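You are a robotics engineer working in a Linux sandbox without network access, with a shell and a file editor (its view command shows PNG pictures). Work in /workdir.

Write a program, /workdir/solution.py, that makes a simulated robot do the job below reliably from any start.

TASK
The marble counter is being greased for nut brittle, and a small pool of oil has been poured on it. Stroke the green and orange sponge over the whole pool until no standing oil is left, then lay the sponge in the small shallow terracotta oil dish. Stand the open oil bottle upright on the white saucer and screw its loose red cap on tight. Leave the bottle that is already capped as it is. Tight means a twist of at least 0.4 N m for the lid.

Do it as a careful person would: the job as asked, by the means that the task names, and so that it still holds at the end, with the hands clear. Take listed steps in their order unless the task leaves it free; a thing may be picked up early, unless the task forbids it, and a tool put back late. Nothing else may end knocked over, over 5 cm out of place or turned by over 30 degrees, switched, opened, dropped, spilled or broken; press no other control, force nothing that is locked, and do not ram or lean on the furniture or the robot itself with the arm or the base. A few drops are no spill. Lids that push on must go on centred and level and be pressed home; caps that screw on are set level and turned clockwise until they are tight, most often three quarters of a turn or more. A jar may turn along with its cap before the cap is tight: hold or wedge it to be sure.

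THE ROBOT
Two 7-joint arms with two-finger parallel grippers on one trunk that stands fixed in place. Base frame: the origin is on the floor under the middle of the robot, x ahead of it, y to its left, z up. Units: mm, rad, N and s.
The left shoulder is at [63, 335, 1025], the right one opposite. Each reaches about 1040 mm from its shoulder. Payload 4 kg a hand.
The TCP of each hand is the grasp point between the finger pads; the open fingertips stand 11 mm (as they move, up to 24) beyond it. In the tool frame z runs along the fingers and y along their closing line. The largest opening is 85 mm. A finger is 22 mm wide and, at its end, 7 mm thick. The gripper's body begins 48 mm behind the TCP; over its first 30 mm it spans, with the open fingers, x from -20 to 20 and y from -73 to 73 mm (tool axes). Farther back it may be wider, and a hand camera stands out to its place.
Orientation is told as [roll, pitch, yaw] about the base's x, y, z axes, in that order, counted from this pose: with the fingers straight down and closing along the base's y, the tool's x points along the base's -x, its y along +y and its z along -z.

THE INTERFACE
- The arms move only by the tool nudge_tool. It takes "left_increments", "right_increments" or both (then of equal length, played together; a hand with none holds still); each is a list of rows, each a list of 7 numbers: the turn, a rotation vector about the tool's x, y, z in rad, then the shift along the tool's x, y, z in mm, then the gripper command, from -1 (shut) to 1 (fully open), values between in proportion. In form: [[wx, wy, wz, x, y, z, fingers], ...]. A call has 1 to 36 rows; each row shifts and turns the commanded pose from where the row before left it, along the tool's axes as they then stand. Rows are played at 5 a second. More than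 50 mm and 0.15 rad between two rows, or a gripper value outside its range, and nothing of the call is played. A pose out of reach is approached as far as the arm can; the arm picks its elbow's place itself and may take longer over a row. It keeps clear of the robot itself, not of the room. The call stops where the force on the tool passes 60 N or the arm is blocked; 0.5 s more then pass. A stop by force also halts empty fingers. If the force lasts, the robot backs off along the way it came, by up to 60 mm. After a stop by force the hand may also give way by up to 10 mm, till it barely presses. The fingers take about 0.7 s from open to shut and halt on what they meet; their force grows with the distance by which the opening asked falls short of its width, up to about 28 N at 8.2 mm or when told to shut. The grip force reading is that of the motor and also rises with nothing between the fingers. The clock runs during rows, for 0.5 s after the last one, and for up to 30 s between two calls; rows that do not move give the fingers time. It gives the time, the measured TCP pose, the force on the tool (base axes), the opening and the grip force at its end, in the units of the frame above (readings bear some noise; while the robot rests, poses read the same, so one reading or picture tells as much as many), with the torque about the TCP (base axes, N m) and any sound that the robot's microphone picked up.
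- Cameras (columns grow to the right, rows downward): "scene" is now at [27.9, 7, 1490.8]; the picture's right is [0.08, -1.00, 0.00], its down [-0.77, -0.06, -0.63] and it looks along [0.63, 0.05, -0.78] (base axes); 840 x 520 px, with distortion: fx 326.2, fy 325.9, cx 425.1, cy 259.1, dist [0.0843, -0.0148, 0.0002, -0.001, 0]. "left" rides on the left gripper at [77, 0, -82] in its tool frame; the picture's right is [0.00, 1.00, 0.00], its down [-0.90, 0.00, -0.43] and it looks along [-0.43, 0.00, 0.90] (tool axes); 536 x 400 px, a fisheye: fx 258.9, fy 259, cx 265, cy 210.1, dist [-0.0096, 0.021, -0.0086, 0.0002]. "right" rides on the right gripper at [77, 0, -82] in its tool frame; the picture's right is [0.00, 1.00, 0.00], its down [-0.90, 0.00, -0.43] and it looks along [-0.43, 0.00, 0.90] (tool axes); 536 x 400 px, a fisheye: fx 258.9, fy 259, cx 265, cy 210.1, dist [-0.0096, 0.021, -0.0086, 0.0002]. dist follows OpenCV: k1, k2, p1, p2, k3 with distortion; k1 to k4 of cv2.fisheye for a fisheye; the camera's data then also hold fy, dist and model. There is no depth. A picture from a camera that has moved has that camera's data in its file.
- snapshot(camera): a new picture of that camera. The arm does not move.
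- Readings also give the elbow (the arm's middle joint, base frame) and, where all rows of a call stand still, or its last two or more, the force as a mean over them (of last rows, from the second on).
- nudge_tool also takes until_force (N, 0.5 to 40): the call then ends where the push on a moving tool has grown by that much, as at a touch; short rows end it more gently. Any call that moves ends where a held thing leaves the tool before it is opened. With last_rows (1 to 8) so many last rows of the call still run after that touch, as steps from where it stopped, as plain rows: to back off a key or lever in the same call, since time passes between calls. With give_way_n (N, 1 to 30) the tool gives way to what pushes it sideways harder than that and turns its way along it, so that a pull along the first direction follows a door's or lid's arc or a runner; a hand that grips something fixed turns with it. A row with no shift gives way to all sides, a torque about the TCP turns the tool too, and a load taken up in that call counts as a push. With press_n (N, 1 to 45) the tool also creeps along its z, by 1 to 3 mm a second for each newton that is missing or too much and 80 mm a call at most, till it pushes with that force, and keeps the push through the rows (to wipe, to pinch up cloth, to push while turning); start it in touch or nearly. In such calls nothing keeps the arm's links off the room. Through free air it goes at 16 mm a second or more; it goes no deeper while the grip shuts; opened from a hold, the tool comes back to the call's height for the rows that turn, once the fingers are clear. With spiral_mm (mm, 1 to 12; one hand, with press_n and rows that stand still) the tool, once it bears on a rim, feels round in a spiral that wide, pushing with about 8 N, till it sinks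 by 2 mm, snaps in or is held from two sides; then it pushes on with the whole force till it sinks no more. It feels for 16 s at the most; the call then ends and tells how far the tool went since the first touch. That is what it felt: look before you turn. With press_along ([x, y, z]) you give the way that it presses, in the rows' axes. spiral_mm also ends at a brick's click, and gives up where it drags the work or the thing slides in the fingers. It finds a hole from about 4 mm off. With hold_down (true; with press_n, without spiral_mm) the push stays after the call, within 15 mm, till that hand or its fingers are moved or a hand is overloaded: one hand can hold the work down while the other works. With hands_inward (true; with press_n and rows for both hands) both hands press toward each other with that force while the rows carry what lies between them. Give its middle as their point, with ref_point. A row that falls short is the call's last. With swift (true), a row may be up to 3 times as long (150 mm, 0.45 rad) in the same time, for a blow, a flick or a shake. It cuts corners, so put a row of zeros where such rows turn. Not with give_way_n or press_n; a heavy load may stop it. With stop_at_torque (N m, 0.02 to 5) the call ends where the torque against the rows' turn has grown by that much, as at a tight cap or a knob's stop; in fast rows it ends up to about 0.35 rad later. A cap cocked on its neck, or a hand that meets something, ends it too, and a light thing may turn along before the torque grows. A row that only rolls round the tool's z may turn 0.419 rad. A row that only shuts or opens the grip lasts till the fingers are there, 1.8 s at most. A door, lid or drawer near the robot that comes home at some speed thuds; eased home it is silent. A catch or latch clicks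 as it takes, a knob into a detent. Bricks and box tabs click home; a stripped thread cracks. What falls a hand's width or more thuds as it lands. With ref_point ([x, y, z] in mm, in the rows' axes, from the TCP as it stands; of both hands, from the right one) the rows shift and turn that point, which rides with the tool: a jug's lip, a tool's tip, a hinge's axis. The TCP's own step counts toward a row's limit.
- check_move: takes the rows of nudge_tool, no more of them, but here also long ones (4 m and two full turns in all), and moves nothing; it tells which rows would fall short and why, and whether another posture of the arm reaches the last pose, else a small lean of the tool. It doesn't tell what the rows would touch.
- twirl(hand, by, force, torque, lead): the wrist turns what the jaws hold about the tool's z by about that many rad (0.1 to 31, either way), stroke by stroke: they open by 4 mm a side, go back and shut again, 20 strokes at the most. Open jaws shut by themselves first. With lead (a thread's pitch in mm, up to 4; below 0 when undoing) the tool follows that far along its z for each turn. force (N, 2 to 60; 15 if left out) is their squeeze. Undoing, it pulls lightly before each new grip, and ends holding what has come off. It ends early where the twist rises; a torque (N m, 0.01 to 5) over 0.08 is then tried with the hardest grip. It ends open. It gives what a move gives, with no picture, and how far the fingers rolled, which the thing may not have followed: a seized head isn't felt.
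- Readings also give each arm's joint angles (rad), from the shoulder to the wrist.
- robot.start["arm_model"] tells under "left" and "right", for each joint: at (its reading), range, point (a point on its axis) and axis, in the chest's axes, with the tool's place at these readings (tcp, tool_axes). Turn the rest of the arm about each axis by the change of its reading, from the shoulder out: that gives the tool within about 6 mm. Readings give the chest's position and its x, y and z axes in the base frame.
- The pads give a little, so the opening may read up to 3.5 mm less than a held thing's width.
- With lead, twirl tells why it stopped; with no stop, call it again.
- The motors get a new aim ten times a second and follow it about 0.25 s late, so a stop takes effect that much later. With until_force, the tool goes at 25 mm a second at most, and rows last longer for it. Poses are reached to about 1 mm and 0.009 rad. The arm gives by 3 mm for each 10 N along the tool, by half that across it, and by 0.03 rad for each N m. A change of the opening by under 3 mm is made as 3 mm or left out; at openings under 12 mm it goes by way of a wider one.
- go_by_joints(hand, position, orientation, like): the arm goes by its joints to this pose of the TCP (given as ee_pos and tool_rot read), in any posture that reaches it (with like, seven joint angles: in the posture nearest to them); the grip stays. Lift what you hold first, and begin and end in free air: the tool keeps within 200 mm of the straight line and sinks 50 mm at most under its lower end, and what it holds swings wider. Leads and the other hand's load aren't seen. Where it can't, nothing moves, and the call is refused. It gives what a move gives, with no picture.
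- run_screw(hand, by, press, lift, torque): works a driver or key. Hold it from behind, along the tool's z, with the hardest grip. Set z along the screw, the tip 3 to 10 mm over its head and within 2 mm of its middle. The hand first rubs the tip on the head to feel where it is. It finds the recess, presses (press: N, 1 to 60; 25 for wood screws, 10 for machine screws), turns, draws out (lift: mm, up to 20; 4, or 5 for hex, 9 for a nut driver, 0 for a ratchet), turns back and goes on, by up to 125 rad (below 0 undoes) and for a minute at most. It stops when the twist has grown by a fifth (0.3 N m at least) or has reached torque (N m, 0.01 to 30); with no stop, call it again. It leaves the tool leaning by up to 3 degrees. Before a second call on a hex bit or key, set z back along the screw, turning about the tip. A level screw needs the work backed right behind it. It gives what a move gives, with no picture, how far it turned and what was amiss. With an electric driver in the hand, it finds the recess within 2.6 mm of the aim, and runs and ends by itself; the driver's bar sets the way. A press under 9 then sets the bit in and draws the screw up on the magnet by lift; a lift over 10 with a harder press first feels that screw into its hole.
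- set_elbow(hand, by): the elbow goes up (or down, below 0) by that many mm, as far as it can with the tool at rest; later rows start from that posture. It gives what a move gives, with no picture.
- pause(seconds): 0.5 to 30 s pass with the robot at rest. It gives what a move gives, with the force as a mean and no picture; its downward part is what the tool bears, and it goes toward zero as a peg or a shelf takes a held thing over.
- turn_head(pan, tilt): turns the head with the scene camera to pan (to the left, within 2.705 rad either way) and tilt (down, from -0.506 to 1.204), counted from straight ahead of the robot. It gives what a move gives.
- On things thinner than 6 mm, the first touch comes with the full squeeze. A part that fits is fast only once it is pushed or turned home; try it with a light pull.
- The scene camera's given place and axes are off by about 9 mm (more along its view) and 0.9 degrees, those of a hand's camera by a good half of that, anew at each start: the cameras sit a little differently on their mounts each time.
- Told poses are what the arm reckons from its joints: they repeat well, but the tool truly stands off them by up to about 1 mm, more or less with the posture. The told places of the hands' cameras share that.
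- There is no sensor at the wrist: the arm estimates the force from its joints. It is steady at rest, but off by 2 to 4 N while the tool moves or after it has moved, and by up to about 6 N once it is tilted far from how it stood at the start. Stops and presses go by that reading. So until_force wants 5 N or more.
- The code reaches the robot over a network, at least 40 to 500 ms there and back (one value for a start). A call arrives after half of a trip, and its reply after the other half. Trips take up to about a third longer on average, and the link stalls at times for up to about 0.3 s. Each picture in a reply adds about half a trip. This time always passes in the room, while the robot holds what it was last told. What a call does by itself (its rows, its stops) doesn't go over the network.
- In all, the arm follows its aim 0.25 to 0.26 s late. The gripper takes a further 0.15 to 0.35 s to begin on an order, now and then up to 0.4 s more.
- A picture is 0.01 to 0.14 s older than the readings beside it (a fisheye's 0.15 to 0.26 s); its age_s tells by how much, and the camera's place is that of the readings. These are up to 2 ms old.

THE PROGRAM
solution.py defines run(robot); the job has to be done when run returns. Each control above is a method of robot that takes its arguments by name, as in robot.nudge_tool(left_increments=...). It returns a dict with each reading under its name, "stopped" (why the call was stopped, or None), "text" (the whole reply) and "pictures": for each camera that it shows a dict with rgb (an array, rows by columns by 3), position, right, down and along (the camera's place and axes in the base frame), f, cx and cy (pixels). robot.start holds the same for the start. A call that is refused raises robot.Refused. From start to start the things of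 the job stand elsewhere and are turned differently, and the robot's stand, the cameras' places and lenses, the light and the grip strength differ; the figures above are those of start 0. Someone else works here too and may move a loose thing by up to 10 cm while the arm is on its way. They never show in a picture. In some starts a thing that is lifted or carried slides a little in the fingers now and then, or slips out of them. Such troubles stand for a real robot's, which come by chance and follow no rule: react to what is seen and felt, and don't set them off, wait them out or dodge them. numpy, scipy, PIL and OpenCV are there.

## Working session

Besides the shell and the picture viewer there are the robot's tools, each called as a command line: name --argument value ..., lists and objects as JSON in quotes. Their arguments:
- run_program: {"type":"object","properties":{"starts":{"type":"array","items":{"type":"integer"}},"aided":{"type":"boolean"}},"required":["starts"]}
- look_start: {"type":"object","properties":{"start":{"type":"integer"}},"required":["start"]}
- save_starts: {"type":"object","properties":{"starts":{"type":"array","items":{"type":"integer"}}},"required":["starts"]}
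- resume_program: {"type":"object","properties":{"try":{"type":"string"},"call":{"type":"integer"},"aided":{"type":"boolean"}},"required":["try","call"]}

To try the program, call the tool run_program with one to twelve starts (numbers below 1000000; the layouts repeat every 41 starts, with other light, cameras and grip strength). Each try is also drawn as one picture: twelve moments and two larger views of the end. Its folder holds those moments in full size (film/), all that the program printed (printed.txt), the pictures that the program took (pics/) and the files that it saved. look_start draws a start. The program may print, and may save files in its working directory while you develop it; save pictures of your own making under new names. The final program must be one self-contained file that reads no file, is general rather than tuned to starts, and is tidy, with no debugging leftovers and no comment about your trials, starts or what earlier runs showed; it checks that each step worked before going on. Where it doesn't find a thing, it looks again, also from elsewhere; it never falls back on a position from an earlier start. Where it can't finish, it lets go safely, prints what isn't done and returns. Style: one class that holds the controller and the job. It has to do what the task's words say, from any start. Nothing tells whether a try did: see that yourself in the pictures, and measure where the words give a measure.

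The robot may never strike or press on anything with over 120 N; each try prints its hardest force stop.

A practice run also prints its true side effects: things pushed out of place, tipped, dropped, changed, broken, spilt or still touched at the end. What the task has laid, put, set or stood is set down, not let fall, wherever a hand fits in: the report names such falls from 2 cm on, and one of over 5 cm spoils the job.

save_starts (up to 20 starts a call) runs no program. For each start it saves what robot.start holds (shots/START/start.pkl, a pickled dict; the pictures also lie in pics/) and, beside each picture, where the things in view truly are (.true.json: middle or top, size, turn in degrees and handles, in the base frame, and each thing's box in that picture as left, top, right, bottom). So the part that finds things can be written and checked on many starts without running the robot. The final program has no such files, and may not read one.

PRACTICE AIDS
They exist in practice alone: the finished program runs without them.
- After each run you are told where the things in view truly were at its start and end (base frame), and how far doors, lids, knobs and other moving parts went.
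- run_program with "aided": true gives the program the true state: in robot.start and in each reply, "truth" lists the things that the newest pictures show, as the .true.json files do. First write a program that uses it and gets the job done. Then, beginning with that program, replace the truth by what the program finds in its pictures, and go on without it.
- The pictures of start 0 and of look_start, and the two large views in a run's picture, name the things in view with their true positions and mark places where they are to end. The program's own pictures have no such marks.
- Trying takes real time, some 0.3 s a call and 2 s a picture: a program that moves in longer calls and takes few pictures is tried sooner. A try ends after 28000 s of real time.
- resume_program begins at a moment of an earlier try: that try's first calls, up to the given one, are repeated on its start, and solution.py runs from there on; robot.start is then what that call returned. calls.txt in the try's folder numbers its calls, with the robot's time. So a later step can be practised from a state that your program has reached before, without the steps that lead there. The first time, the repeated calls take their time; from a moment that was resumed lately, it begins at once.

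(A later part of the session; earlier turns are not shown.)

```bash
cd /workdir/dev; cat p2_arm.py
```

```text
    # ------------------------------------------------------------------ arms

    def call(self, name, **arguments):
        """Use one of the robot's controls and keep its readings."""
        reply = getattr(self.robot, name)(**arguments)
        self.state.update(reply)
        return reply

    @staticmethod
    def check(condition, trouble):
        if not condition:
            raise RuntimeError(trouble)

    @staticmethod
    def axes(poses):
        """The tool's axes, as columns, for one pose or many."""
        heading, lean = poses[..., 3], poses[..., 4]
        c, s, cl, sl = np.cos(heading), np.sin(heading), np.cos(lean), np.sin(lean)
        columns = [(c * cl, s * cl, sl), (s, -c, 0 * c), (c * sl, s * sl, -cl)]
        return np.stack([np.stack(column, -1) for column in columns], -1)

    def tool(self, hand):
        """The measured place and axes of a hand."""
        turn = Rotation.from_euler("xyz", self.state[hand + "_tool_rot"]).as_matrix()
        return np.array(self.state[hand + "_ee_pos"]), turn @ np.diag([-1.0, 1.0, -1.0])

    def pose(self, hand):
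        place, axes = self.tool(hand)
        heading = np.arctan2(axes[0, 1], -axes[1, 1])
        heading += 2 * np.pi * np.round((self.heading[hand] - heading) / (2 * np.pi))
        return np.r_[place, heading, np.arctan2(axes[2, 0], -axes[2, 2])]

    def width(self, hand):
        return self.state[hand + "_grip_width"]

    @staticmethod
    def other(hand):
        return "left" if hand == "right" else "right"

    def backed(self, poses, distance):
        """Poses drawn back along their fingers."""
        return np.concatenate([poses[..., :3] - distance * self.axes(poses)[..., 2], poses[..., 3:]], -1)

    @staticmethod
    def raised(poses, height):
        return poses + [0, 0, height, 0, 0]

    def move(self, hand, *poses, step=35.0, turn=0.13, **options):
        """Move in straight lines through the poses. Returns whether a stop in the options ended it."""
        place, axes = self.tool(hand)
        last = self.pose(hand)
        fingers = 2 * self.opening[hand] / self.OPEN - 1
        rows, headings = [], []
        for pose in poses:
            change = pose - last
            count = int(max(np.linalg.norm(change[:3]) / step, np.linalg.norm(change[3:]) / turn)) + 1
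            for between in np.linspace(last, pose, count + 1)[1:]:
                new_axes = self.axes(between)
                spin = Rotation.from_matrix(axes.T @ new_axes).as_rotvec()
                rows.append([*spin.tolist(), *(axes.T @ (between[:3] - place)).tolist(), fingers])
                headings.append(between[3])
                place, axes = between[:3], new_axes
            last = pose
        for first in range(0, len(rows), 36):
            part = slice(first, first + 36)
            stopped = self.call("nudge_tool", **{hand + "_increments": rows[part]}, **options)["stopped"]
            self.heading[hand] = np.mean(headings[part]) if stopped else headings[part][-1]
            if stopped:
                self.check(options, f"the {hand} hand was stopped: {stopped}")
                return True
        return False

    def settle(self, hand, pose, tolerance=0.8):
        """Take out what is left of a move's error."""
        for _ in range(2):
            error = pose - self.pose(hand)
            if np.linalg.norm(error[:3]) < tolerance and np.abs(error[3:]).max() < 0.01:
                return
            self.move(hand, pose, step=10)

    def grip(self, hand, opening):
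        """Drive the fingers to an opening and return the width at which they stand."""
        self.opening[hand] = opening
        row = [0, 0, 0, 0, 0, 0, 2 * opening / self.OPEN - 1]
        self.call("nudge_tool", **{hand + "_increments": [row] * 3})
        return self.width(hand)

    # ------------------------------------------------------------------ reach and room

    def reach(self, hand, poses):
        """How far, roughly in mm, the poses lie inside of what the arm reaches with its elbow up."""
        fingers = self.axes(poses)[..., 2]
        line = poses[..., :3] - self.WRIST_TO_TCP * fingers - self.shoulder[hand]
        length = np.linalg.norm(line, axis=-1)
        line = line / length[..., None]
        up = [0, 0, 1] - line * line[..., 2:]
        up /= np.linalg.norm(up, axis=-1, keepdims=True) + 1e-9
        cosine = np.clip((length**2 + self.FOREARM**2 - self.UPPER_ARM**2) / (2 * length * self.FOREARM), -1, 1)
        forearm = line * cosine[..., None] - up * np.sqrt(1 - cosine**2)[..., None]
        bend = np.arccos(np.clip((forearm * fingers).sum(-1), -1, 1))
        twist = np.abs(poses[..., 3] - np.arctan2(line[..., 1], line[..., 0]))
        return np.min([724 - length, length - 285, 300 * (rad(114) - bend), 300 * (rad(155) - twist)], axis=0)

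    def hand_balls(self, opening):
        """Balls (x, y, z, radius) in the tool's axes that together enclose a hand."""
        half, tip = opening / 2, 24 - 13 * (opening / self.OPEN) ** 3
        balls = [(0, 0, -112, 40)] + [(0, 0, -z, 49) for z in (155, 190, 230, 270, 310)]
        balls += [(77, 0, -92, 26), (45, 0, -100, 26)]
        for side in (-1, 1):
            balls += [(x, side * (half + 3), tip - z, 7) for x in (-6, 6) for z in (6, 18)]
            balls += [(0, side * (half + 9), tip - 36, 15), (0, side * (0.5 * half + 32), -42, 19)]
            balls += [(0, side * 53, -66, 22), (0, side * 20, -68, 22), (58, side * 24, -155, 27)]
        return np.array(balls, float)

    def balls_at(self, poses, opening):
        """The middles, in the base frame, and the radii of a hand's balls."""
        balls = self.hand_balls(opening)
        return poses[..., None, :3] + balls[:, :3] @ np.swapaxes(self.axes(poses), -1, -2), balls[:, 3]

    def shape(self, name):
        """Upright cylinders (ahead, radius, top, bottom) that together enclose a thing, from its foot."""
        bottle = [(0, self.BOTTLE_RADIUS, 132, 0), (0, 26, 149, 132), (0, 16, self.BOTTLE_HEIGHT + 4, 149)]
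        return {
            "bottle": bottle,
            "capped bottle": bottle,
            "mortar": [(0, self.MORTAR_RADIUS + 3, self.MORTAR_HEIGHT + 3, 0)],
            "pestle": [(0, 22, self.PESTLE_HEIGHT + 19, 0), (-35, 20, self.PESTLE_HEIGHT - 22, 0)],
            "dish": [(0, self.DISH_RADIUS, self.DISH_HEIGHT, 0)],
            "saucer": [(0, self.SAUCER_RADIUS, self.SAUCER_HEIGHT, 0)],
            "cap": [(0, self.CAP_RADIUS, self.CAP_HEIGHT, 0)],
            "sponge": [(ahead, 38, self.SPONGE[2], 0) for ahead in (-21, 21)],
            "pool": [],
        }[name]

    def posts(self, hand, ignore):
        """Upright cylinders (x, y, radius, top, bottom) round the things and the other hand."""
        posts, other = [], self.other(hand)
        for name, place in self.at.items():
            if name not in ignore and name != self.held[hand]:
                floor = self.floor.get(name, self.COUNTER)
                if name == self.held[other]:
                    grip = self.backed(self.pose(other), -self.GRIP_DEPTH[name])
                    place, floor = grip[[0, 1, 3]], grip[2] - self.GRIP_HEIGHT[name]
                way = np.array([np.cos(place[-1]), np.sin(place[-1])])
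                posts += [(*(place[:2] + ahead * way), radius, floor + top, floor + bottom)
                          for ahead, radius, top, bottom in self.shape(name)]
        centres, radii = self.balls_at(self.pose(other), self.width(other))
        posts += [(x, y, r, z + r, z - r) for (x, y, z), r in zip(centres, radii) if r > 21]
        return np.array(posts)

    def room(self, hand, poses, ignore=(), opening=None, load=None):
        """The gap between a hand at these poses, with its load, and all that stands around.

        Beyond the farthest things there is taken to be a wall, and to their left the hob.
        """
        x, y, radius, top, bottom = np.float32(self.posts(hand, (*ignore, load))).T
        wall = max(place[0] + (75 if name == "mortar" else 46) for name, place in self.at.items())
        hob, hob_top = max(place[1] for place in self.at.values()) + 70, self.COUNTER + 50

        def gap(centres, ball):
            cx, cy, cz = np.moveaxis(np.float32(centres), -1, 0)[..., None]
            aside, above = np.sqrt((cx - x) ** 2 + (cy - y) ** 2) - radius, np.maximum(cz - top, bottom - cz)
            to_posts = np.where((aside > 0) & (above > 0), np.sqrt(aside**2 + above**2), np.maximum(aside, above))
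            to_room = np.minimum(wall - cx, np.maximum(hob - cy, cz - hob_top))
            return (np.minimum(to_posts, to_room).min(-1) - ball).min(-1)

        least = gap(*self.balls_at(poses, self.opening[hand] if opening is None else opening))
        if load:
            foot = self.backed(poses, -self.GRIP_DEPTH[load])[..., :3] - [0, 0, self.GRIP_HEIGHT[load]]
            for ahead, wide, _, low in self.shape(load):
                cx = foot[..., :1] + ahead * np.cos(poses[..., 3:4])
                cy = foot[..., 1:2] + ahead * np.sin(poses[..., 3:4])
                to_posts = np.maximum(np.hypot(cx - x, cy - y) - radius - wide, foot[..., 2:] + low - top)
                to_room = np.minimum(wall - cx - wide, np.maximum(hob - cy - wide, foot[..., 2:] + low - hob_top))
                least = np.minimum(least, np.minimum(to_posts, to_room).min(-1))
        return least

    def fan(self, point, depth, headings, leans):
        """Poses, by lean and heading, that have a point at some depth beyond the TCP."""
        heading, lean = np.meshgrid(headings, leans)
        poses = np.stack(np.broadcast_arrays(*point, heading, lean), -1)
        return self.backed(poses, depth)

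    def merit(self, hand, stages, **scene):
        """How well a hand can go through the stages, each an array of poses: below 0 where it can't."""
        stages = np.array(stages)
        room, reach = self.room(hand, stages, **scene).min(0) - 4, self.reach(hand, stages).min(0)
        return np.where(np.minimum(room, reach) < 0, np.minimum(room, reach) - 100,
                        100 + room.clip(None, 30) + 0.3 * reach.clip(None, 50))

    @staticmethod
    def best(poses, merits):
        index = np.unravel_index(merits.argmax(), merits.shape)
        return poses[index], merits[index]

    def route(self, hand, start, goal, load):
        """Poses by way of which a hand gets clear of all things to a goal, and the cost of that way.

        The best of some plain detours is bettered by random changes. A load keeps its lean and stays low.
        """
        ends, random = np.array([start, goal]), np.random.default_rng(0)
        lowest = ends[:, 2].min()
        least_room = min(4, self.room(hand, ends, load=load).min() - 1.5)
        least_reach = min(0, self.reach(hand, ends).min() - 3)

        def costs(tries):
            corners = np.insert(tries, [0, 3], ends, axis=1)
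            poses = np.linspace(corners[:, :-1], corners[:, 1:], 14, axis=2)
            room, reach = self.room(hand, poses, load=load), self.reach(hand, poses)
            legs = np.linalg.norm(np.diff(corners, axis=1) * [1, 1, 1, 100, 100], axis=-1)
            toll = 1 + 0.04 * (28 - room).clip(0) ** 2 + (0.02 * (poses[..., 2] - lowest) if load else 0)
            short = np.maximum(least_room - room, least_reach - reach).clip(0).max((1, 2))
            return (legs * toll.mean(-1)).sum(-1) + self.BLOCKED * (short > 0) + 1e3 * short

        vias = np.linspace(start, goal, 5)[1:4]
        cost = costs(vias[None])[0]
        if cost < 1.02 * np.linalg.norm((goal - start) * [1, 1, 1, 100, 100]) + 20:
            return vias, cost
        along = start + np.array([0, 0.05, 0.6])[:, None] * (goal - start)
        detours = [vias] + [along + np.array([[0.3 * aside * (1 - early), 0.5 + 0.5 * early], [aside, 1], [aside, 0.5 + 0.5 * early]])
                            @ [[0, 1, 0, 0, 0], [0, 0, up, 0, 0]]
                            for up in (0, 40, 70, 100, 150, 200) for aside in range(-150, 151, 50) for early in (0, 1)]
        detours = np.array(detours)
        spread, results = np.array([90, 90, 50, 0.4, 0 if load else 0.25]), []
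        for vias in detours[np.argsort(costs(detours))[:2]]:
            for scale in np.geomspace(1, 0.1, 9):
                changes = random.standard_normal((60, 3, 5)) * (random.random((60, 3, 1)) < 0.5)
                tries = np.concatenate([[vias], vias + scale * spread * changes])
                tries[..., 2] = tries[..., 2].clip(lowest, None)
                vias, gain = self.best(tries, -costs(tries))
            results.append((vias, -gain))
        return min(results, key=lambda result: result[1])

    def travel(self, hand, goal):
        vias, cost = self.route(hand, self.pose(hand), goal, self.held[hand])
        self.check(cost < self.BLOCKED, f"the {hand} hand has no free way")
        self.move(hand, *vias, goal, step=20 if self.held[hand] else 35)

    def home(self, hand):
        side = self.SIDE[hand]
        return np.array([330, side * 400, 1240, -side * rad(50), rad(20)])

    def park(self, hand):
        """Take an empty hand out of the way and out of the head's view."""
        if np.linalg.norm((self.pose(hand) - self.home(hand))[:3]) > 20:
            self.travel(hand, self.home(hand))
```

```bash
cd /workdir/dev; cat p3_cam.py p4_find.py
```

```text
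    # ------------------------------------------------------------------ cameras

    def picture(self, camera):
        """A new picture, once the arms are still."""
        self.call("pause", seconds=0.5)
        raw = self.call("snapshot", camera=camera)["pictures"][camera]
        return self.prepare(camera, raw, self.state.get(camera + "_grip_width"))

    @staticmethod
    def prepare(camera, raw, opening):
        """Add to a picture its tints: log red/green, green/blue and brightness, against the marble's."""
        log = np.log(cv2.GaussianBlur(raw["rgb"].astype(np.float32), (0, 0), 0.6) + 6)
        tint = np.dstack([log[..., 0] - log[..., 1], log[..., 1] - log[..., 2], log[..., 1]])
        rows, columns = np.indices(tint.shape[:2])
        across, down = np.abs(columns - raw["cx"]), rows - raw["cy"]
        clear = np.ones(tint.shape[:2], bool)
        if camera != "scene":
            fingers = (down > 22) & (across > 1.1 * opening - 16) | (down > 150)
            clear = ~fingers & (np.hypot(across, down) < 262)
        samples = tint[clear & (tint[..., 2] > np.median(tint[clear][:, 2]) - 0.3)][::7]
        white = np.array([0.02, 0.04, 0.0])
        for spread in (0.12, 0.06, 0.05):
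            white = np.median(samples[np.abs(samples - white)[:, :2].max(1) < spread], axis=0)
        return dict(raw, camera=camera, tint=np.float32(tint - white), clear=clear)

    def eye(self, view, mount=None):
        """The place and axes of the camera that took a picture, with its mount's error taken out."""
        mount = self.mount[view["camera"]] if mount is None else mount
        axes = np.array([view["right"], view["down"], view["along"]]).T
        return view["position"] + axes @ mount[:3], axes @ Rotation.from_rotvec(mount[3:] / 200).as_matrix()

    def project(self, view, points, mount=None):
        """The pixels (column, row) at which points show."""
        place, axes = self.eye(view, mount)
        x, y, z = np.moveaxis((np.asarray(points, float) - place) @ axes, -1, 0)
        k = view["dist"]
        if view["model"] == "fisheye":
            aside = np.hypot(x, y) + 1e-9
            angle = np.arctan2(aside, z)
            scale = angle * np.polyval([*k[::-1], 1], np.minimum(angle, 1.3) ** 2) / aside
            x, y = x * scale, y * scale
        else:
            x, y = x / np.maximum(z, 1), y / np.maximum(z, 1)
            square = np.minimum(x * x + y * y, 3)
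            scale = np.polyval([k[4], k[1], k[0], 1], square) + 2 * (k[2] * y + k[3] * x)
            x, y = x * scale + k[3] * square, y * scale + k[2] * square
        return np.stack([view["f"] * x + view["cx"], view["fy"] * y + view["cy"]], -1)

    def rays(self, view, pixels, mount=None):
        """The place of a hand's camera and the directions in which it sees these pixels."""
        place, axes = self.eye(view, mount)
        flat = (np.asarray(pixels, float) - [view["cx"], view["cy"]]) / [view["f"], view["fy"]]
        angle = bent = np.linalg.norm(flat, axis=-1, keepdims=True) + 1e-9
        for _ in range(4):
            angle = bent / np.polyval([*view["dist"][::-1], 1], angle**2)
        return place, np.concatenate([flat * np.sin(angle) / bent, np.cos(angle)], -1) @ axes.T

    def sample(self, view, points):
        """The tints at which rows and columns of points show, and whether they are in clear view."""
        pixels = self.project(view, points).astype(np.float32)
        seen = cv2.remap(view["clear"].astype(np.uint8), pixels, None, cv2.INTER_NEAREST)
        return cv2.remap(view["tint"], pixels, None, cv2.INTER_LINEAR, borderMode=cv2.BORDER_REPLICATE), seen > 0

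    @staticmethod
    def grid(middle, half, step):
        """The x and y of a square patch of the counter, as an array of rows, columns and 2."""
        line = np.arange(-half, half + step / 2, step)
        return np.stack(np.meshgrid(middle[0] + line, middle[1] + line, indexing="ij"), -1)

    def layer(self, view, grid, z):
        """The picture as if all in it lay in the level plane at z, seen from straight above."""
        return self.sample(view, np.dstack([grid, np.full(grid.shape[:2], z)]))

    @staticmethod
    def colour(tint, name):
        """Where tints are of a named colour."""
        rg, gb, light = np.moveaxis(tint, -1, 0)
        tests = {
            "marble": lambda: (np.abs(rg) < 0.11) & (np.abs(gb) < 0.11) & (light > -0.8),
            "oil film": lambda: (np.abs(rg) < 0.09) & (gb > 0.11) & (gb < 0.4) & (light > -0.6),
            "deep oil": lambda: (rg > -0.05) & (rg < 0.35) & (gb > 0.6),
            "soaked": lambda: (rg > 0.1) & (rg < 0.5) & (gb > 0.6),
            "green": lambda: (rg < -0.27) & (gb > 0.18),
            "orange": lambda: (rg > 0.2) & (rg < 0.62) & (gb > 0.3) & (gb > 0.9 * rg) & (light > -0.9),
            "terracotta": lambda: (rg > 0.33) & (rg < 0.8) & (gb > 0.12) & (gb < 0.9 * rg),
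            "red": lambda: (rg > 0.48) & (gb < 0.38 * rg),
            "brown": lambda: (rg > 0.14) & (rg < 0.5) & (gb > 0.16) & (light < -0.45),
            "dark": lambda: (np.abs(rg) < 0.25) & (light < -0.85) | (light < -1.5),
            "glass": lambda: (rg > -0.2) & (rg < 0.2) & (gb > 0.12) & (light < -0.3),
        }
        return tests[name]()

    def calibrate(self, views, middle, bare):
        """Find a hand camera's error of mount: the marble's veins have to agree in all its views."""
        camera, grid, half = views[0]["camera"], self.grid(middle, 190, 1.0), 12
        for search in (22, 4):
            veins = [self.veins(view, grid, bare(grid)) for view in views]
            pairs = []
            for a, b in combinations(range(len(views)), 2):
                shared = cv2.erode((veins[a][1] & veins[b][1]).astype(np.uint8), np.ones((2 * half + 1,) * 2))
                edge = half + search + 1
                shared[:edge] = shared[-edge:] = shared[:, :edge] = shared[:, -edge:] = 0
                corners = cv2.goodFeaturesToTrack(veins[a][0], 50, 0.001, 10, mask=shared, blockSize=15)
                found = [(grid[i, j], self.match(veins[a][0], veins[b][0], i, j, half, search))
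                         for j, i in ([] if corners is None else corners[:, 0].astype(int))]
                points = np.array([[*xy, self.COUNTER, *(xy + shift), self.COUNTER]
                                   for xy, shift in found if shift is not None]).reshape(-1, 6)
                pairs.append((views[a], self.project(views[a], points[:, :3]),
                              views[b], self.project(views[b], points[:, 3:])))

            def misfit(mount):
                errors = [0.15 * mount]
                for first, first_pixels, second, second_pixels in pairs:
                    place, rays = self.rays(first, first_pixels, mount)
                    points = place + rays * (self.COUNTER - place[2]) / rays[:, 2:]
                    errors.append((self.project(second, points, mount) - second_pixels).ravel())
                return np.concatenate(errors)

            for scale in (3.0, 0.7):
                self.mount[camera] = least_squares(misfit, self.mount[camera], loss="cauchy", f_scale=scale).x
        errors = np.abs(misfit(self.mount[camera]))
        return (errors < 1).sum() > 120 and np.median(errors) < 0.7

    def veins(self, view, grid, bare):
        """The fine pattern of the bare counter in a picture, and where it shows."""
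        tint, seen = self.layer(view, grid, self.COUNTER)
        seen = seen & bare & self.colour(tint, "marble")
        light, weight = tint[..., 2], seen.astype(np.float32)
        around = cv2.GaussianBlur(light * weight, (0, 0), 6) / (cv2.GaussianBlur(weight, (0, 0), 6) + 1e-6)
        return np.clip(cv2.GaussianBlur(light, (0, 0), 1) - around, -0.08, 0.08) * weight, seen

    @staticmethod
    def match(first, second, i, j, half, search):
        """How far the patch about a cell of the first pattern is shifted in the second, or None."""
        wide = half + search
        fit = cv2.matchTemplate(second[i - wide:i + wide + 1, j - wide:j + wide + 1],
                                first[i - half:i + half + 1, j - half:j + half + 1], cv2.TM_CCOEFF_NORMED)
        k, m = np.unravel_index(fit.argmax(), fit.shape)
        if fit[k, m] < 0.7 or min(k, m) == 0 or max(k, m) == 2 * search:
            return None
        fine = [(c - a) / (2 * (2 * b - a - c) + 1e-9) for a, b, c in (fit[k - 1:k + 2, m], fit[k, m - 1:m + 2])]
        return np.array([k, m]) - search + fine


    # ------------------------------------------------------------------ finding things

    @staticmethod
    def spread(field, grid, radius, weights):
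        """For each cell, the mean of a field about it, with weights by distance and bearing."""
        step = grid[1, 0, 0] - grid[0, 0, 0]
        line = np.arange(-int(radius / step) - 2, int(radius / step) + 3) * step
        x, y = np.meshgrid(line, line, indexing="ij")
        kernel = weights(np.hypot(x, y), np.arctan2(y, x), step)
        return cv2.filter2D(np.float32(field), -1, np.float32(kernel / np.abs(kernel).sum()),
                            borderType=cv2.BORDER_CONSTANT)

    @staticmethod
    def facing(view, grid):
        """The bearing from a patch of the counter toward a camera."""
        return np.arctan2(*(view["position"][:2] - grid.mean((0, 1)))[::-1])

    def cover(self, view, grid, z, colours, radius, inner=0.0, flanks=False):
        """For each cell, the share of a level disc or ring about it that shows in one of the colours."""
        tint, seen = self.layer(view, grid, z)
        mask = seen & np.any([self.colour(tint, name) for name in colours], axis=0)
        toward, widest = self.facing(view, grid), 0.5 if flanks else 2

        def weights(r, bearing, step):
            return ((radius - r) / step + 0.5).clip(0, 1) * (r >= inner) * (np.abs(np.cos(bearing - toward)) < widest)

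        return self.spread(mask, grid, radius, weights)

    def rim(self, view, grid, z, channel, radius, contrast):
        """For each cell, the share of a level circle about it along which an edge runs in one tint."""
        tint, seen = self.layer(view, grid, z)
        step = grid[1, 0, 0] - grid[0, 0, 0]
        along_x, along_y = np.gradient(cv2.GaussianBlur(tint[..., channel], (0, 0), 1.2 / step), step)
        edges = seen * (along_x + 1j * along_y) ** 2 / (along_x**2 + along_y**2 + contrast**2)
        parts = [self.spread(field, grid, radius + 4, lambda r, a, _: wave(2 * a) * np.exp(-((r - radius) / 1.8) ** 2))
                 for field, wave in ((edges.real, np.cos), (edges.imag, np.sin))]
        return (sum(parts) * 2 / np.pi).clip(0)

    def collar(self, view, grid, z):
        """For each cell, how clearly a thin red ring about it shows on the side that faces the camera."""
        tint, seen = self.layer(view, grid, z)
        red = (tint[..., 0] - 0.6 * (tint[..., 1] - 0.25).clip(0)).clip(-0.05, 1) * seen
        sides = []
        for middle in self.facing(view, grid) + np.array([-1.1, 0, 1.1]):
            inside, on, outside = (
                self.spread(red, grid, radius + 4,
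                            lambda r, a, _: (np.cos(a - middle) > 0.8) * np.exp(-((r - radius) / 1.6) ** 2))
                for radius in self.RING_RADIUS + np.array([-7, 0, 7]))
            sides.append((on - np.maximum(inside, outside)).clip(0))
        return np.sqrt(sides).mean(0)

    def likeness(self, name, view, grid):
        """For each cell, how well the picture fits the thing standing there: about 1 for a clear fit."""
        floor = self.floor.get(name, self.COUNTER)

        def cover(height, radius, *colours, gain=1.0, **shape):
            return (gain * self.cover(view, grid, floor + height, colours, radius, **shape)).clip(0, 1)

        def rim(height, radius, channel, contrast):
            return self.rim(view, grid, floor + height, channel, radius, contrast)

        def red_cap(base):
            ends = cover(base, self.CAP_RADIUS, "red") + cover(base + self.CAP_HEIGHT, self.CAP_RADIUS, "red")
            beside = cover(base + self.CAP_HEIGHT / 2, 28, "red", inner=20, flanks=True)
            return ends / 2 - 2 * (beside + cover(base + self.CAP_HEIGHT / 2, 44, "red", inner=36))

        def neck():
            return cover(self.RING_HEIGHT - 24, 10, "glass", gain=1.3) * cover(140, 20, "glass", gain=1.5)

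        if name == "pool":
            return (cover(0, 24, "oil film") * cover(0, 62, "marble", gain=1.2, inner=46)) ** 2
        if name == "saucer":
            outer = rim(self.SAUCER_HEIGHT, self.SAUCER_RADIUS - 0.5, 2, 0.008)
            well = rim(14, 49, 2, 0.005) + rim(self.SAUCER_FLOOR, 37, 2, 0.005)
            white = cover(self.SAUCER_HEIGHT, self.SAUCER_RADIUS, "marble", gain=1.6, inner=36)
            return 1.25 * np.sqrt(outer * well) * white
        if name == "dish":
            filled = cover(self.DISH_HEIGHT, self.DISH_RADIUS, "terracotta", "deep oil", gain=1.5)
            return 1.3 * rim(self.DISH_HEIGHT, self.DISH_RADIUS, 0, 0.02) * filled
        if name == "cap":
            return red_cap(0)
        if name == "capped bottle":
            return red_cap(self.RING_HEIGHT + 2) * neck()
        if name == "bottle":
            mouth = cover(self.RING_HEIGHT + 6, 9, "glass", "dark", gain=1.4)
            return 1.6 * self.collar(view, grid, floor + self.RING_HEIGHT) * neck() * mouth
        bowl = cover(self.MORTAR_HEIGHT, self.MORTAR_RADIUS, "dark", "brown") * cover(60, 45, "dark", "glass")
        alone = 1 - cover(85, 110, "dark", inner=80, flanks=True)
        return 1.6 * np.sqrt(rim(self.MORTAR_HEIGHT, self.MORTAR_RADIUS, 2, 0.03)) * bowl * alone

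    def find(self, name, views, middle, within):
        """The place of a thing that is within some distance of a point, or None if it doesn't show."""
        if name == "sponge":
            return self.find_sponge(views, middle, within)
        for step in (2.0, 1.0):
            grid = self.grid(middle, within + (130 if name == "mortar" else 75), step)
            scores = np.array([self.likeness(name, view, grid) for view in views])
            scores *= np.abs(grid - middle[:2]).max(-1) <= within
            total = scores.clip(0).sum(0)
            i, j = np.unravel_index(total.argmax(), total.shape)
            self.dbg = scores[:, i, j]
            if scores[:, i, j].max() < 0.55:
                return None
            weights = (total - 0.92 * total[i, j]).clip(0) * (np.linalg.norm(grid - grid[i, j], axis=-1) < 16)
            middle, within = np.tensordot(weights, grid, 2) / weights.sum(), 14
        return middle

    def find_sponge(self, views, middle, within):
        """The middle and the heading of the sponge's green face, or None if it doesn't show whole."""
        grid, fits = self.grid(middle, within + 60, 1.0), []
        for view in views:
            tint, seen = self.layer(view, grid, self.floor.get("sponge", self.COUNTER) + self.SPONGE[2] - 2)
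            green = cv2.morphologyEx(np.uint8(seen & self.colour(tint, "green")), cv2.MORPH_OPEN, np.ones((5, 5)))
            for outline in cv2.findContours(green, cv2.RETR_EXTERNAL, cv2.CHAIN_APPROX_NONE)[0]:
                corners = cv2.boxPoints(cv2.minAreaRect(outline))[:, ::-1] + grid[0, 0]
                long, short = sorted(np.diff(corners[:3], axis=0), key=np.linalg.norm, reverse=True)
                size = np.linalg.norm([long, short], axis=1)
                misfit = np.abs(size - self.SPONGE[:2]).max() + 30 * (1 - cv2.contourArea(outline) / (size.prod() + 1))
                fits.append((misfit, *corners.mean(0), np.arctan2(long[1], long[0])))
        self.dbg = np.array([min(fits)[0]] if fits else [99])
        return np.array(min(fits)[1:]) if fits and min(fits)[0] < 13 else None

    def find_pestle(self, views):
        """Where the end of the pestle stands out of the mortar, and toward which bearing."""
        bearings = np.linspace(-np.pi, np.pi, 72, endpoint=False)
        ways = np.stack([np.cos(bearings), np.sin(bearings), 0 * bearings], -1)
        foot = np.r_[self.at["mortar"], self.COUNTER + 55]
        ends = foot + ways * self.PESTLE_REACH + [0, 0, self.PESTLE_HEIGHT - 55]
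        points = np.linspace(0.55 * ends + 0.45 * foot, ends, 12, axis=1)
        shares = [self.colour(self.sample(view, points)[0], "brown").mean(1) for view in views]
        score = cv2.GaussianBlur(np.tile(np.mean(shares, axis=0), 3), (1, 9), 2).ravel()[72:144]
        self.dbg = np.array([score.max()])
        return np.r_[ends[score.argmax(), :2], bearings[score.argmax()]] if score.max() > 0.3 else None
```

```bash
cd /workdir/dev; cat p5_job.py
```

```text
    # ------------------------------------------------------------------ looking

    def viewpoint(self, hand, target, distance, heading, lean):
        """The free pose, nearest to a heading and a lean, from which a hand's camera looks at a point."""
        headings, leans = np.meshgrid(heading + rad(np.arange(-180, 181, 10)), rad(np.arange(0, 71, 5)))
        poses = self.fan(target, 0, headings[0], leans[:, 0])
        poses[..., :3] -= self.axes(poses) @ ([77, 0, -82] + distance * np.array([-0.35, 0, 0.937]))
        pose, merit = self.best(poses, self.merit(hand, [poses]) - 20 * np.hypot(headings - heading, leans - lean))
        self.check(merit > 0, f"the {hand} hand has nowhere to look from")
        return pose

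    def lookout(self, hand, ahead=70, aside=140, heading=20, lean=55):
        """A pose high over all things from which a hand's camera looks across the counter."""
        side = self.SIDE[hand]
        return np.array([*(self.middle + [ahead, 50 + side * aside]), 1230, -side * rad(heading), rad(lean)])

    def see(self, name, camera, within=130):
        """Look for a thing about its last place. Returns how far it was from there, or None."""
        place = self.find(name, [self.picture(camera)], self.at[name], within)
        if place is None:
            return None
        shift, self.at[name] = place[:2] - self.at[name][:2], place
        return shift

    def search(self, name):
        """Look for a thing with the head, and with the free hands from several sides.

        Only what may have fallen, or wasn't seen yet, is looked for all over the counter.
        """
        anywhere = name in ("cap", "sponge") or name not in self.at
        region = (self.middle + [100, -50], 370) if anywhere else (self.at[name], 140)
        free = [hand for hand in self.SIDE if not self.held[hand] and self.opening[hand] > 0]
        for hand in free:
            self.park(hand)
        lookouts = [(-130, 60, 20, 40), (70, 140, 20, 55), (-20, 250, 60, 50), (120, 20, -10, 60)]
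        for lookout, hand in [(None, "scene")] + [(lookout, hand) for lookout in lookouts for hand in free]:
            if lookout:
                self.travel(hand, self.lookout(hand, *lookout))
            place = self.find(name, [self.picture(hand)], *region)
            if lookout:
                self.park(hand)
            if place is not None:
                self.at[name] = place
                return
        self.check(False, f"the {name} is nowhere to be seen")

    def survey(self):
        """Find all things, and the errors of the cameras' mounts."""
        for hand in self.SIDE:
            self.move(hand, self.home(hand), step=45)
        self.call("turn_head", pan=0.0, tilt=0.75)
        scene = self.picture("scene")
        low, tall = ("pool", "sponge", "dish", "saucer", "cap"), ("bottle", "capped bottle", "mortar")
        self.note(low, [scene], self.middle, 350)
        rough = dict(self.at)
        if rough:
            self.middle = np.mean([place[:2] for place in rough.values()], axis=0)
        far = []
        for hand in self.SIDE:
            self.move(hand, self.lookout(hand), step=45)
            far.append(self.picture(hand))
            self.move(hand, self.home(hand), step=45)
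        self.note(tall, far, self.middle + [280, 30], 260)
        for name in low + tall:
            if name not in self.at:
                self.search(name)
        near = []
        for hand in self.SIDE:
            near += self.study_counter(hand)
            self.park(hand)
        self.note(low, near, None, 70)
        self.note(tall, far, None, 40)
        self.align_head(scene, rough)

    def note(self, names, views, middle, within):
        """Keep the places of those things that show, each near a point or near its last place."""
        for name in names:
            place = self.find(name, views, self.at[name] if middle is None else middle, within)
            if place is not None:
                self.at[name] = place
        if "mortar" in names and "mortar" in self.at:
            pestle = self.find_pestle(views)
            if pestle is not None:
                self.at["pestle"] = pestle

    def study_counter(self, hand):
        """Calibrate a hand's camera on the bare marble about the pool. Returns the pictures taken."""
        pool, saucer, side = self.at["pool"], self.at["saucer"], self.SIDE[hand]
        middle = 0.6 * pool + 0.4 * self.middle

        def bare(grid):
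            near = [np.linalg.norm(grid - spot, axis=-1) < 85 for spot in np.linspace(pool, self.middle + [60, 0], 5)]
            return np.any(near, axis=0) & (np.linalg.norm(grid - saucer, axis=-1) > self.SAUCER_RADIUS + 25)

        views = []
        for distance, heading, lean in ((330, 15, 32), (260, 75, 0), (260, -45, 0), (200, 15, 10),
                                        (220, 50, 20), (220, -25, 20), (180, 20, 0)):
            self.travel(hand, self.viewpoint(hand, (*middle, self.COUNTER), distance, -side * rad(heading), rad(lean)))
            views.append(self.picture(hand))
            if len(views) > 3 and self.calibrate(views, middle, bare):
                break
        return views

    def align_head(self, scene, rough):
        """Find the head camera's error of mount from where it and the hands' cameras saw the things."""
        heights = {"pool": 0, "sponge": self.SPONGE[2] - 2, "dish": self.DISH_HEIGHT,
                   "saucer": self.SAUCER_HEIGHT - 3, "cap": self.CAP_HEIGHT / 2}
        seen, true = (np.array([[*places[name][:2], self.COUNTER + heights[name]] for name in rough]).reshape(-1, 3)
                      for places in (rough, self.at))
        pixels = self.project(scene, seen)
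        self.mount["scene"] = least_squares(
            lambda mount: np.r_[(self.project(scene, true, mount) - pixels).ravel(), mount / [15, 15, 25, 6, 6, 6]],
            np.zeros(6), loss="soft_l1").x

    # ------------------------------------------------------------------ taking and putting down

    def grips(self, name, place, floor, leans, headings=rad(np.arange(-170, 171, 10))):
        """Poses, by lean and heading, of a hand that holds a thing which stands at a place."""
        return self.fan((*place[:2], floor + self.GRIP_HEIGHT[name]), self.GRIP_DEPTH[name], headings, leans)

    def way_in(self, poses):
        return [self.backed(poses, distance) for distance in (0, 25, 50, 75, 100)]

    def plan_sponge(self):
        """The hand and the pose for the sponge, with a lean that also serves for the pool and the dish."""
        leans, plans = rad(np.arange(0, 41, 5)), []
        yaw = (self.at["sponge"][2] + np.pi / 2) % np.pi - np.pi / 2
        grasps = self.grips("sponge", self.at["sponge"], self.floor.get("sponge", self.COUNTER), leans,
                            yaw + np.pi * np.arange(-1, 2))
        for hand in self.SIDE:
            merits = self.merit(hand, self.way_in(grasps) + [self.raised(grasps, 50)], ignore=["sponge"], opening=self.OPEN)
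            for name in ("pool", "dish"):
                poses = self.grips("sponge", self.at[name], self.COUNTER + self.DISH_HEIGHT, leans)
                later = self.merit(hand, self.way_in(poses) + [self.raised(poses, 50)], ignore=["sponge", "dish"])
                merits = merits + np.sort(later)[:, -4:-3] - 100
            plans.append((hand, *self.best(grasps, merits - 30 * grasps[..., 4] - 3 * np.abs(grasps[..., 3]))))
        return max(plans, key=lambda plan: plan[2])

    def plan_bottle(self):
        """The hand and the pose for the bottle's neck from which there is the best way to the saucer."""
        leans, plans = rad(np.arange(42, 88, 3)), []
        grasps = self.grips("bottle", self.at["bottle"], self.floor.get("bottle", self.COUNTER), leans,
                            rad(np.arange(-120, 121, 5)))
        for hand in self.SIDE:
            ends = [self.over_saucer(hand, lean) for lean in leans]
            merits = self.merit(hand, self.way_in(grasps) + [self.raised(grasps, 35)], ignore=["bottle"],
                                opening=self.READY["bottle"])
            merits = merits + [[merit - 100] for _, merit in ends] - 8 * np.abs(grasps[..., 4] - rad(66))
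            for _ in range(2):
                grasp, merit = self.best(grasps, merits)
                end = ends[np.abs(leans - grasp[4]).argmin()][0]
                cost = self.route(hand, self.raised(grasp, 12), self.raised(end, 25), "bottle")[1] if merit > 0 else self.BLOCKED
                plans.append((hand, grasp, merit - cost / 200))
                merits[np.abs(grasps[..., 3] - grasp[3]) < rad(25)] = -100
        return max(plans, key=lambda plan: plan[2])

    def over_saucer(self, hand, lean):
        """The pose in which a hand stands the bottle on the saucer, and its merit."""
        poses = self.grips("bottle", self.at["saucer"], self.COUNTER + self.SAUCER_FLOOR, [lean])
        merits = self.merit(hand, self.way_in(poses) + [self.raised(poses, 40)], ignore=["bottle"], opening=self.READY["bottle"])
        return self.best(poses, merits - 3 * np.abs(poses[..., 3]))

    def plan_cap(self, hand):
        """The pose for the cap, with as little lean as serves for it and for the bottle's neck."""
        leans = rad(np.arange(0, 37, 3))
        grasps = self.grips("cap", self.at["cap"], self.floor.get("cap", self.COUNTER), leans)
        grasps[..., 2] += 11 * np.sin(grasps[..., 4])
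        merits = self.merit(hand, self.way_in(grasps) + [self.raised(grasps, 50)], ignore=["cap"], opening=self.READY["cap"])
        merits = merits + [[self.over_neck(hand, [lean], self.STROKE / 2)[1] - 100] for lean in leans]
        return (hand, *self.best(grasps, merits - 60 * grasps[..., 4] - 3 * np.abs(grasps[..., 3])))

    def over_neck(self, hand, leans, stroke):
        """The pose in which a hand has the cap on the bottle at the start of a stroke, and its merit."""
        poses = self.grips("cap", self.at["bottle"], self.floor["bottle"] + self.BOTTLE_HEIGHT - 10, leans)
        poses[..., 2] += 11 * np.sin(poses[..., 4])
        stages = [self.raised(self.turned(poses, angle), up) for angle in np.linspace(0, stroke, 4) for up in (0, 40)]
        merits = self.merit(hand, stages, ignore=["bottle", "cap"], opening=self.READY["cap"])
        bearing = np.arctan2(*(self.at["bottle"] - self.shoulder[hand][:2])[::-1])
        return self.best(poses, merits - 6 * np.abs(poses[..., 3] - stroke / 2 - bearing) - 40 * poses[..., 4])

    def turned(self, poses, angle):
        """Poses turned clockwise about the axis of the cap in the hand, and lowered with its thread."""
        on_axis = self.backed(poses, -self.GRIP_DEPTH["cap"]) - [0, 0, self.PITCH * angle / (2 * np.pi), angle, 0]
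        return self.backed(on_axis, self.GRIP_DEPTH["cap"])

    def plan_hold(self, hand):
        """The pose in which a hand holds the bottle's body from its own side."""
        headings = -self.SIDE[hand] * rad(np.arange(30, 141, 10))
        poses = self.fan((*self.at["bottle"], self.floor["bottle"] + 66), 0, headings, rad([80]))
        merits = self.merit(hand, self.way_in(poses), ignore=["bottle", "saucer"], opening=self.OPEN)
        return (hand, *self.best(poses, merits - 15 * np.abs(np.abs(poses[..., 3]) - rad(85))))

    def post(self, hand, name, height, distance):
        """Put a hand on its own side of a thing, to watch it while the other hand works there."""
        target = (*self.at[name][:2], self.floor.get(name, self.COUNTER) + height)
        self.travel(hand, self.viewpoint(hand, target, distance, -self.SIDE[hand] * rad(85), rad(60)))

    def approach(self, name, plan, opening, watcher=None):
        """Bring a hand's open fingers round a thing, watching it on the way. Returns the hand."""
        for _ in range(5):
            hand, grasp, merit = plan()
            self.check(merit > 0, f"the {name} can't be reached")
            if self.opening[self.other(hand)] > 0:
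                self.park(self.other(hand))
            self.grip(hand, opening)
            hover = self.backed(grasp, 100)
            self.travel(hand, hover)
            if watcher:
                self.post(watcher, name, self.RING_HEIGHT, 240)
            for distance in (45, 0):
                before = self.at[name]
                shift = self.see(name, watcher or hand)
                twist = (self.at[name][2:] - before[2:] + np.pi / 2) % np.pi - np.pi / 2
                if shift is None or np.linalg.norm(shift) > 10 or np.abs(twist).sum() > 0.2:
                    break
                grasp = grasp + [*shift, 0, twist.sum(), 0]
                self.move(hand, self.backed(grasp, distance + 6 * (distance == 0)), step=14)
            else:
                self.move(hand, grasp, step=6)
                return hand
            self.move(hand, hover, step=20)
            if shift is None:
                self.search(name)
        self.check(False, f"the {name} doesn't stay in its place")

    def take(self, name, plan):
        """Grip a thing and lift it a little. Returns the hand."""
        hand = self.approach(name, plan, self.READY[name])
        self.grip(hand, self.SHUT[name])
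        self.held[hand], self.taken_from = name, self.pose(hand)
        self.move(hand, self.raised(self.pose(hand), 12), step=6)
        self.check_hold(hand)
        return hand

    def check_hold(self, hand):
        name = self.held[hand]
        self.check(self.holds(hand), f"the {name} isn't in the {hand} hand")

    def holds(self, hand):
        if self.held[hand] == "sponge":
            return self.sponge_ahead(hand) is not None
        return 20 < self.width(hand) < 36

    def sponge_ahead(self, hand):
        """How far the sponge's middle is ahead of the grip, or None if it isn't in the hand."""
        view = self.picture(hand)
        grip = self.backed(self.pose(hand), -self.GRIP_DEPTH["sponge"])
        way, across = np.array([np.cos(grip[3]), np.sin(grip[3]), 0]), self.axes(grip)[:, 1]
        ahead = np.arange(-10.0, 85.0)
        points = grip[:3] + [0, 0, 8] + ahead[:, None, None] * way + np.arange(-12, 13, 3)[:, None] * across
        tint = self.sample(view, points)[0]
        on = (self.colour(tint, "green") | self.colour(tint, "soaked")).mean(1) > 0.5
        length = np.argmin(np.r_[on, False])
        return ahead[length - 1] - self.SPONGE[0] / 2 - 3 if length > 20 else None

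    def put_down(self, hand, pose, slack=12):
        """Lower what a hand holds till it touches. Returns whether it did so near the pose's height."""
        touched = self.move(hand, self.raised(pose, -slack), step=2.5, until_force=5)
        return touched and self.pose(hand)[2] < pose[2] + slack

    def let_go(self, hand, distance=100):
        """Open the fingers and draw them back."""
        name, self.held[hand] = self.held[hand], None
        self.grip(hand, self.READY.get(name, self.OPEN))
        self.move(hand, self.backed(self.pose(hand), distance), step=12)

    def holder_of(self, name):
        return next((hand for hand, held in self.held.items() if held == name), None)

    # ------------------------------------------------------------------ the steps of the job

    def watch(self, hand, name):
        """Hold the sponge aside, where the hand's camera sees a thing's place past it."""
        now = self.pose(hand)
        poses = self.fan((*self.at[name], self.COUNTER), 0, rad(np.arange(-170, 171, 10)), [now[4]])
        poses[..., :3] -= self.axes(poses) @ [77, 0, 0]
        poses = self.backed(poses, (self.COUNTER + 95 - poses[0, 0, 2]) / np.cos(now[4]))
        merits = self.merit(hand, [poses], load="sponge") - 0.15 * np.linalg.norm(poses[..., :2] - self.middle, axis=-1)
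        pose, merit = self.best(poses, merits - 3 * np.abs(poses[..., 3] - now[3]))
        self.check(merit > 0, f"there is no room to look at the {name}")
        self.travel(hand, pose)
        self.check_hold(hand)

    def standing_oil(self, hand):
        """The spots about the pool's place that show oil."""
        self.watch(hand, "pool")
        grid = self.grid(self.at["pool"], 60, 1.0)
        tint, seen = self.layer(self.picture(hand), grid, self.COUNTER)
        oil = seen & self.colour(tint, "oil film") & (np.linalg.norm(grid - self.at["pool"], axis=-1) < 55)
        return grid[cv2.morphologyEx(np.uint8(oil), cv2.MORPH_OPEN, np.ones((2, 2))) > 0]

    def wipe_pool(self):
        hand = self.holder_of("sponge") or self.take("sponge", self.plan_sponge)
        middle = self.at["pool"]
        for press in (2.5, 3.5, 4.5, 4.5):
            path = self.strokes(hand, middle)
            self.travel(hand, self.raised(path[0], 35))
            self.settle(hand, self.raised(path[0], 10))
            self.move(hand, *self.raised(path, -press), self.raised(path[-1], 35), step=12)
            oil = self.standing_oil(hand)
            if len(oil) < 12:
                return
            middle = oil.mean(0)
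        self.check(False, "oil is still standing")

    def strokes(self, hand, middle):
        """Poses for strokes to and fro over a spot, shortened where other things are near."""
        lanes = np.array([(-45, -20), (45, -20), (45, 20), (-45, 20), (-45, 0), (45, 0)])
        poses = self.grips("sponge", middle, self.COUNTER, [self.pose(hand)[4]])[0]
        way = np.exp(1j * poses[:, 3]) * (lanes @ [1, 1j])[:, None] * np.linspace(0.2, 1, 9)[:, None, None]
        paths = poses + np.stack([way.real, way.imag] + [0 * way.real] * 3, -1)
        free = np.cumprod((self.room(hand, paths, load="sponge") > 7) & (self.reach(hand, paths) > 0), axis=0).sum(0)
        choice = (free.sum(0) + 3 * free.min(0) - np.abs(poses[:, 3] - self.pose(hand)[3])).argmax()
        self.check(free[:, choice].min() > 0, "there is no room to wipe")
        return paths[free[:, choice] - 1, np.arange(len(lanes)), choice]

    def lay_sponge(self):
        hand = self.holder_of("sponge") or self.take("sponge", self.plan_sponge)
        for _ in range(4):
            self.watch(hand, "dish")
            shift = self.see("dish", hand)
            if shift is None:
                self.search("dish")
            elif np.linalg.norm(shift) < 15:
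                break
        poses = self.grips("sponge", self.at["dish"], self.COUNTER + self.DISH_HEIGHT, [self.pose(hand)[4]])
        merits = self.merit(hand, self.way_in(poses) + [self.raised(poses, 25)], ignore=["dish"], opening=self.OPEN)
        pose, merit = self.best(poses, merits - 5 * np.abs(poses[..., 3] - self.pose(hand)[3]))
        self.check(merit > 0, "the dish can't be reached")
        self.travel(hand, self.raised(pose, 22))
        self.check_hold(hand)
        way = np.array([np.cos(pose[3]), np.sin(pose[3])])
        pose[:2] -= way * self.sponge_ahead(hand)
        self.settle(hand, self.raised(pose, 16))
        self.check(self.put_down(hand, pose), "the dish isn't under the sponge")
        self.let_go(hand)
        self.at["sponge"], self.floor["sponge"] = np.r_[self.at["dish"], pose[3]], self.COUNTER + 20
        self.picture(hand)

    def stand_bottle(self):
        hand = self.take("bottle", self.plan_bottle)
        watcher = self.other(hand)
        for _ in range(5):
            pose, merit = self.over_saucer(hand, self.taken_from[4])
            self.check(merit > 0, "the saucer can't be reached")
            self.travel(hand, self.raised(pose, 30))
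            self.check_hold(hand)
            self.post(watcher, "saucer", 0, 310)
            shift = self.see("saucer", watcher)
            if shift is not None and np.linalg.norm(shift) < 12:
                break
            self.park(watcher)
            if shift is None:
                self.search("saucer")
        else:
            self.check(False, "the saucer doesn't stay in its place")
        pose[:2] += shift
        self.picture(hand)
        self.settle(hand, self.raised(pose, 18))
        self.check(self.put_down(hand, pose), "the saucer isn't under the bottle")
        self.let_go(hand)
        self.at["bottle"], self.floor["bottle"] = self.at["saucer"], self.COUNTER + self.SAUCER_FLOOR
        shift = self.see("bottle", hand)
        self.check(shift is not None and np.linalg.norm(shift) < 9, "the bottle isn't upright in the saucer's middle")
        self.park(hand)
        self.park(watcher)

    def twist(self, hand):
        """The twist between the hand on the cap and the hand on the bottle, as both feel it."""
        self.call("pause", seconds=0.6)
        return np.array([self.state[hand + "_torque"][2], -self.state[self.other(hand) + "_torque"][2]])

    def cap_bottle(self):
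        hand = max(self.SIDE, key=lambda hand: self.plan_cap(hand)[2] + self.plan_hold(self.other(hand))[2])
        holder = self.approach("bottle", lambda: self.plan_hold(self.other(hand)), self.OPEN, hand)
        self.check(60 < self.grip(holder, 0) < 72, "the bottle isn't in the hand that is to hold it")
        self.take("cap", lambda: self.plan_cap(hand))
        pose = self.over_neck(hand, self.taken_from[4:], self.STROKE / 2)[0]
        self.travel(hand, pose + [-35 * np.cos(pose[3]), -35 * np.sin(pose[3]), 32, 0, 0])
        self.check_hold(hand)
        shift = self.see("bottle", hand, 20)
        self.check(shift is not None, "the bottle's neck doesn't show")
        pose[:2] += shift
        self.move(hand, self.raised(pose, 25), self.raised(pose, 16), step=10)
        self.settle(hand, self.raised(pose, 16), 0.4)
        self.picture(hand)
        self.check(self.put_down(hand, pose, 8), "the neck isn't under the cap")
        still = [[0, 0, 0, 0, 0, 0, -1]] * 8
        down = (-self.axes(pose)[2]).tolist()
        self.call("nudge_tool", **{hand + "_increments": still}, press_n=8, press_along=down)
        self.screw(hand)
        self.let_go(hand, 40)
        self.let_go(holder)
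        self.picture(holder)
        self.park(hand)
        self.park(holder)

    def screw(self, hand):
        """Turn the cap stroke by stroke till both hands feel that it is tight."""
        begin, merit = self.over_neck(hand, rad(np.arange(0, 25, 3)), self.STROKE)
        self.check(merit > 0, "there is no room to turn the cap")
        depth = self.GRIP_DEPTH["cap"]
        for stroke in [self.STROKE / 2] + [self.STROKE] * 8:
            rest, first = self.twist(hand), self.pose(hand)
            arc = [self.turned(first, angle) for angle in np.linspace(0, stroke, 7)[1:]]
            if self.move(hand, *arc, turn=0.075, stop_at_torque=0.35):
                for _ in range(8):
                    if (self.twist(hand) - rest).mean() > self.TIGHT:
                        return
                    self.move(hand, self.turned(self.pose(hand), 0.06), turn=0.03)
            self.grip(hand, 46)
            now = self.backed(self.pose(hand), -depth)
            again = np.r_[self.at["bottle"], now[2], begin[3:]]
            self.move(hand, *self.backed(np.linspace(now, again, 4)[1:], depth), turn=0.14)
            self.settle(hand, self.backed(again, depth), 0.5)
            self.check(26 < self.grip(hand, 0) < 36, "the cap isn't between the fingers")
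        self.check(False, "the cap doesn't get tight")

    def recover(self):
        """Set down what is held where it was taken, and take both hands away."""
        for hand in self.SIDE:
            if self.held[hand] and self.holds(hand):
                self.move(hand, self.raised(self.pose(hand), 10), step=6)
                self.travel(hand, self.raised(self.taken_from, 14))
                self.put_down(hand, self.taken_from)
            if np.linalg.norm((self.pose(hand) - self.home(hand))[:3]) > 20:
                self.let_go(hand)
        for hand in self.SIDE:
            self.park(hand)

    def run(self):
        steps = {
            "finding the things": self.survey,
            "wiping up the pool": self.wipe_pool,
            "laying the sponge in the dish": self.lay_sponge,
            "standing the bottle on the saucer": self.stand_bottle,
            "screwing the cap on": self.cap_bottle,
        }
        for index, (title, step) in enumerate(steps.items()):
            for _ in range(4):
                try:
                    step()
                    break
                except (RuntimeError, self.robot.Refused) as trouble:
                    print(f"While {title}: {trouble}.")
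                    self.recover()
            else:
                print("Not done:", ", ".join(list(steps)[index:]))
                return
        print("The job is done.")


def run(robot):
    OilJob(robot).run()
```

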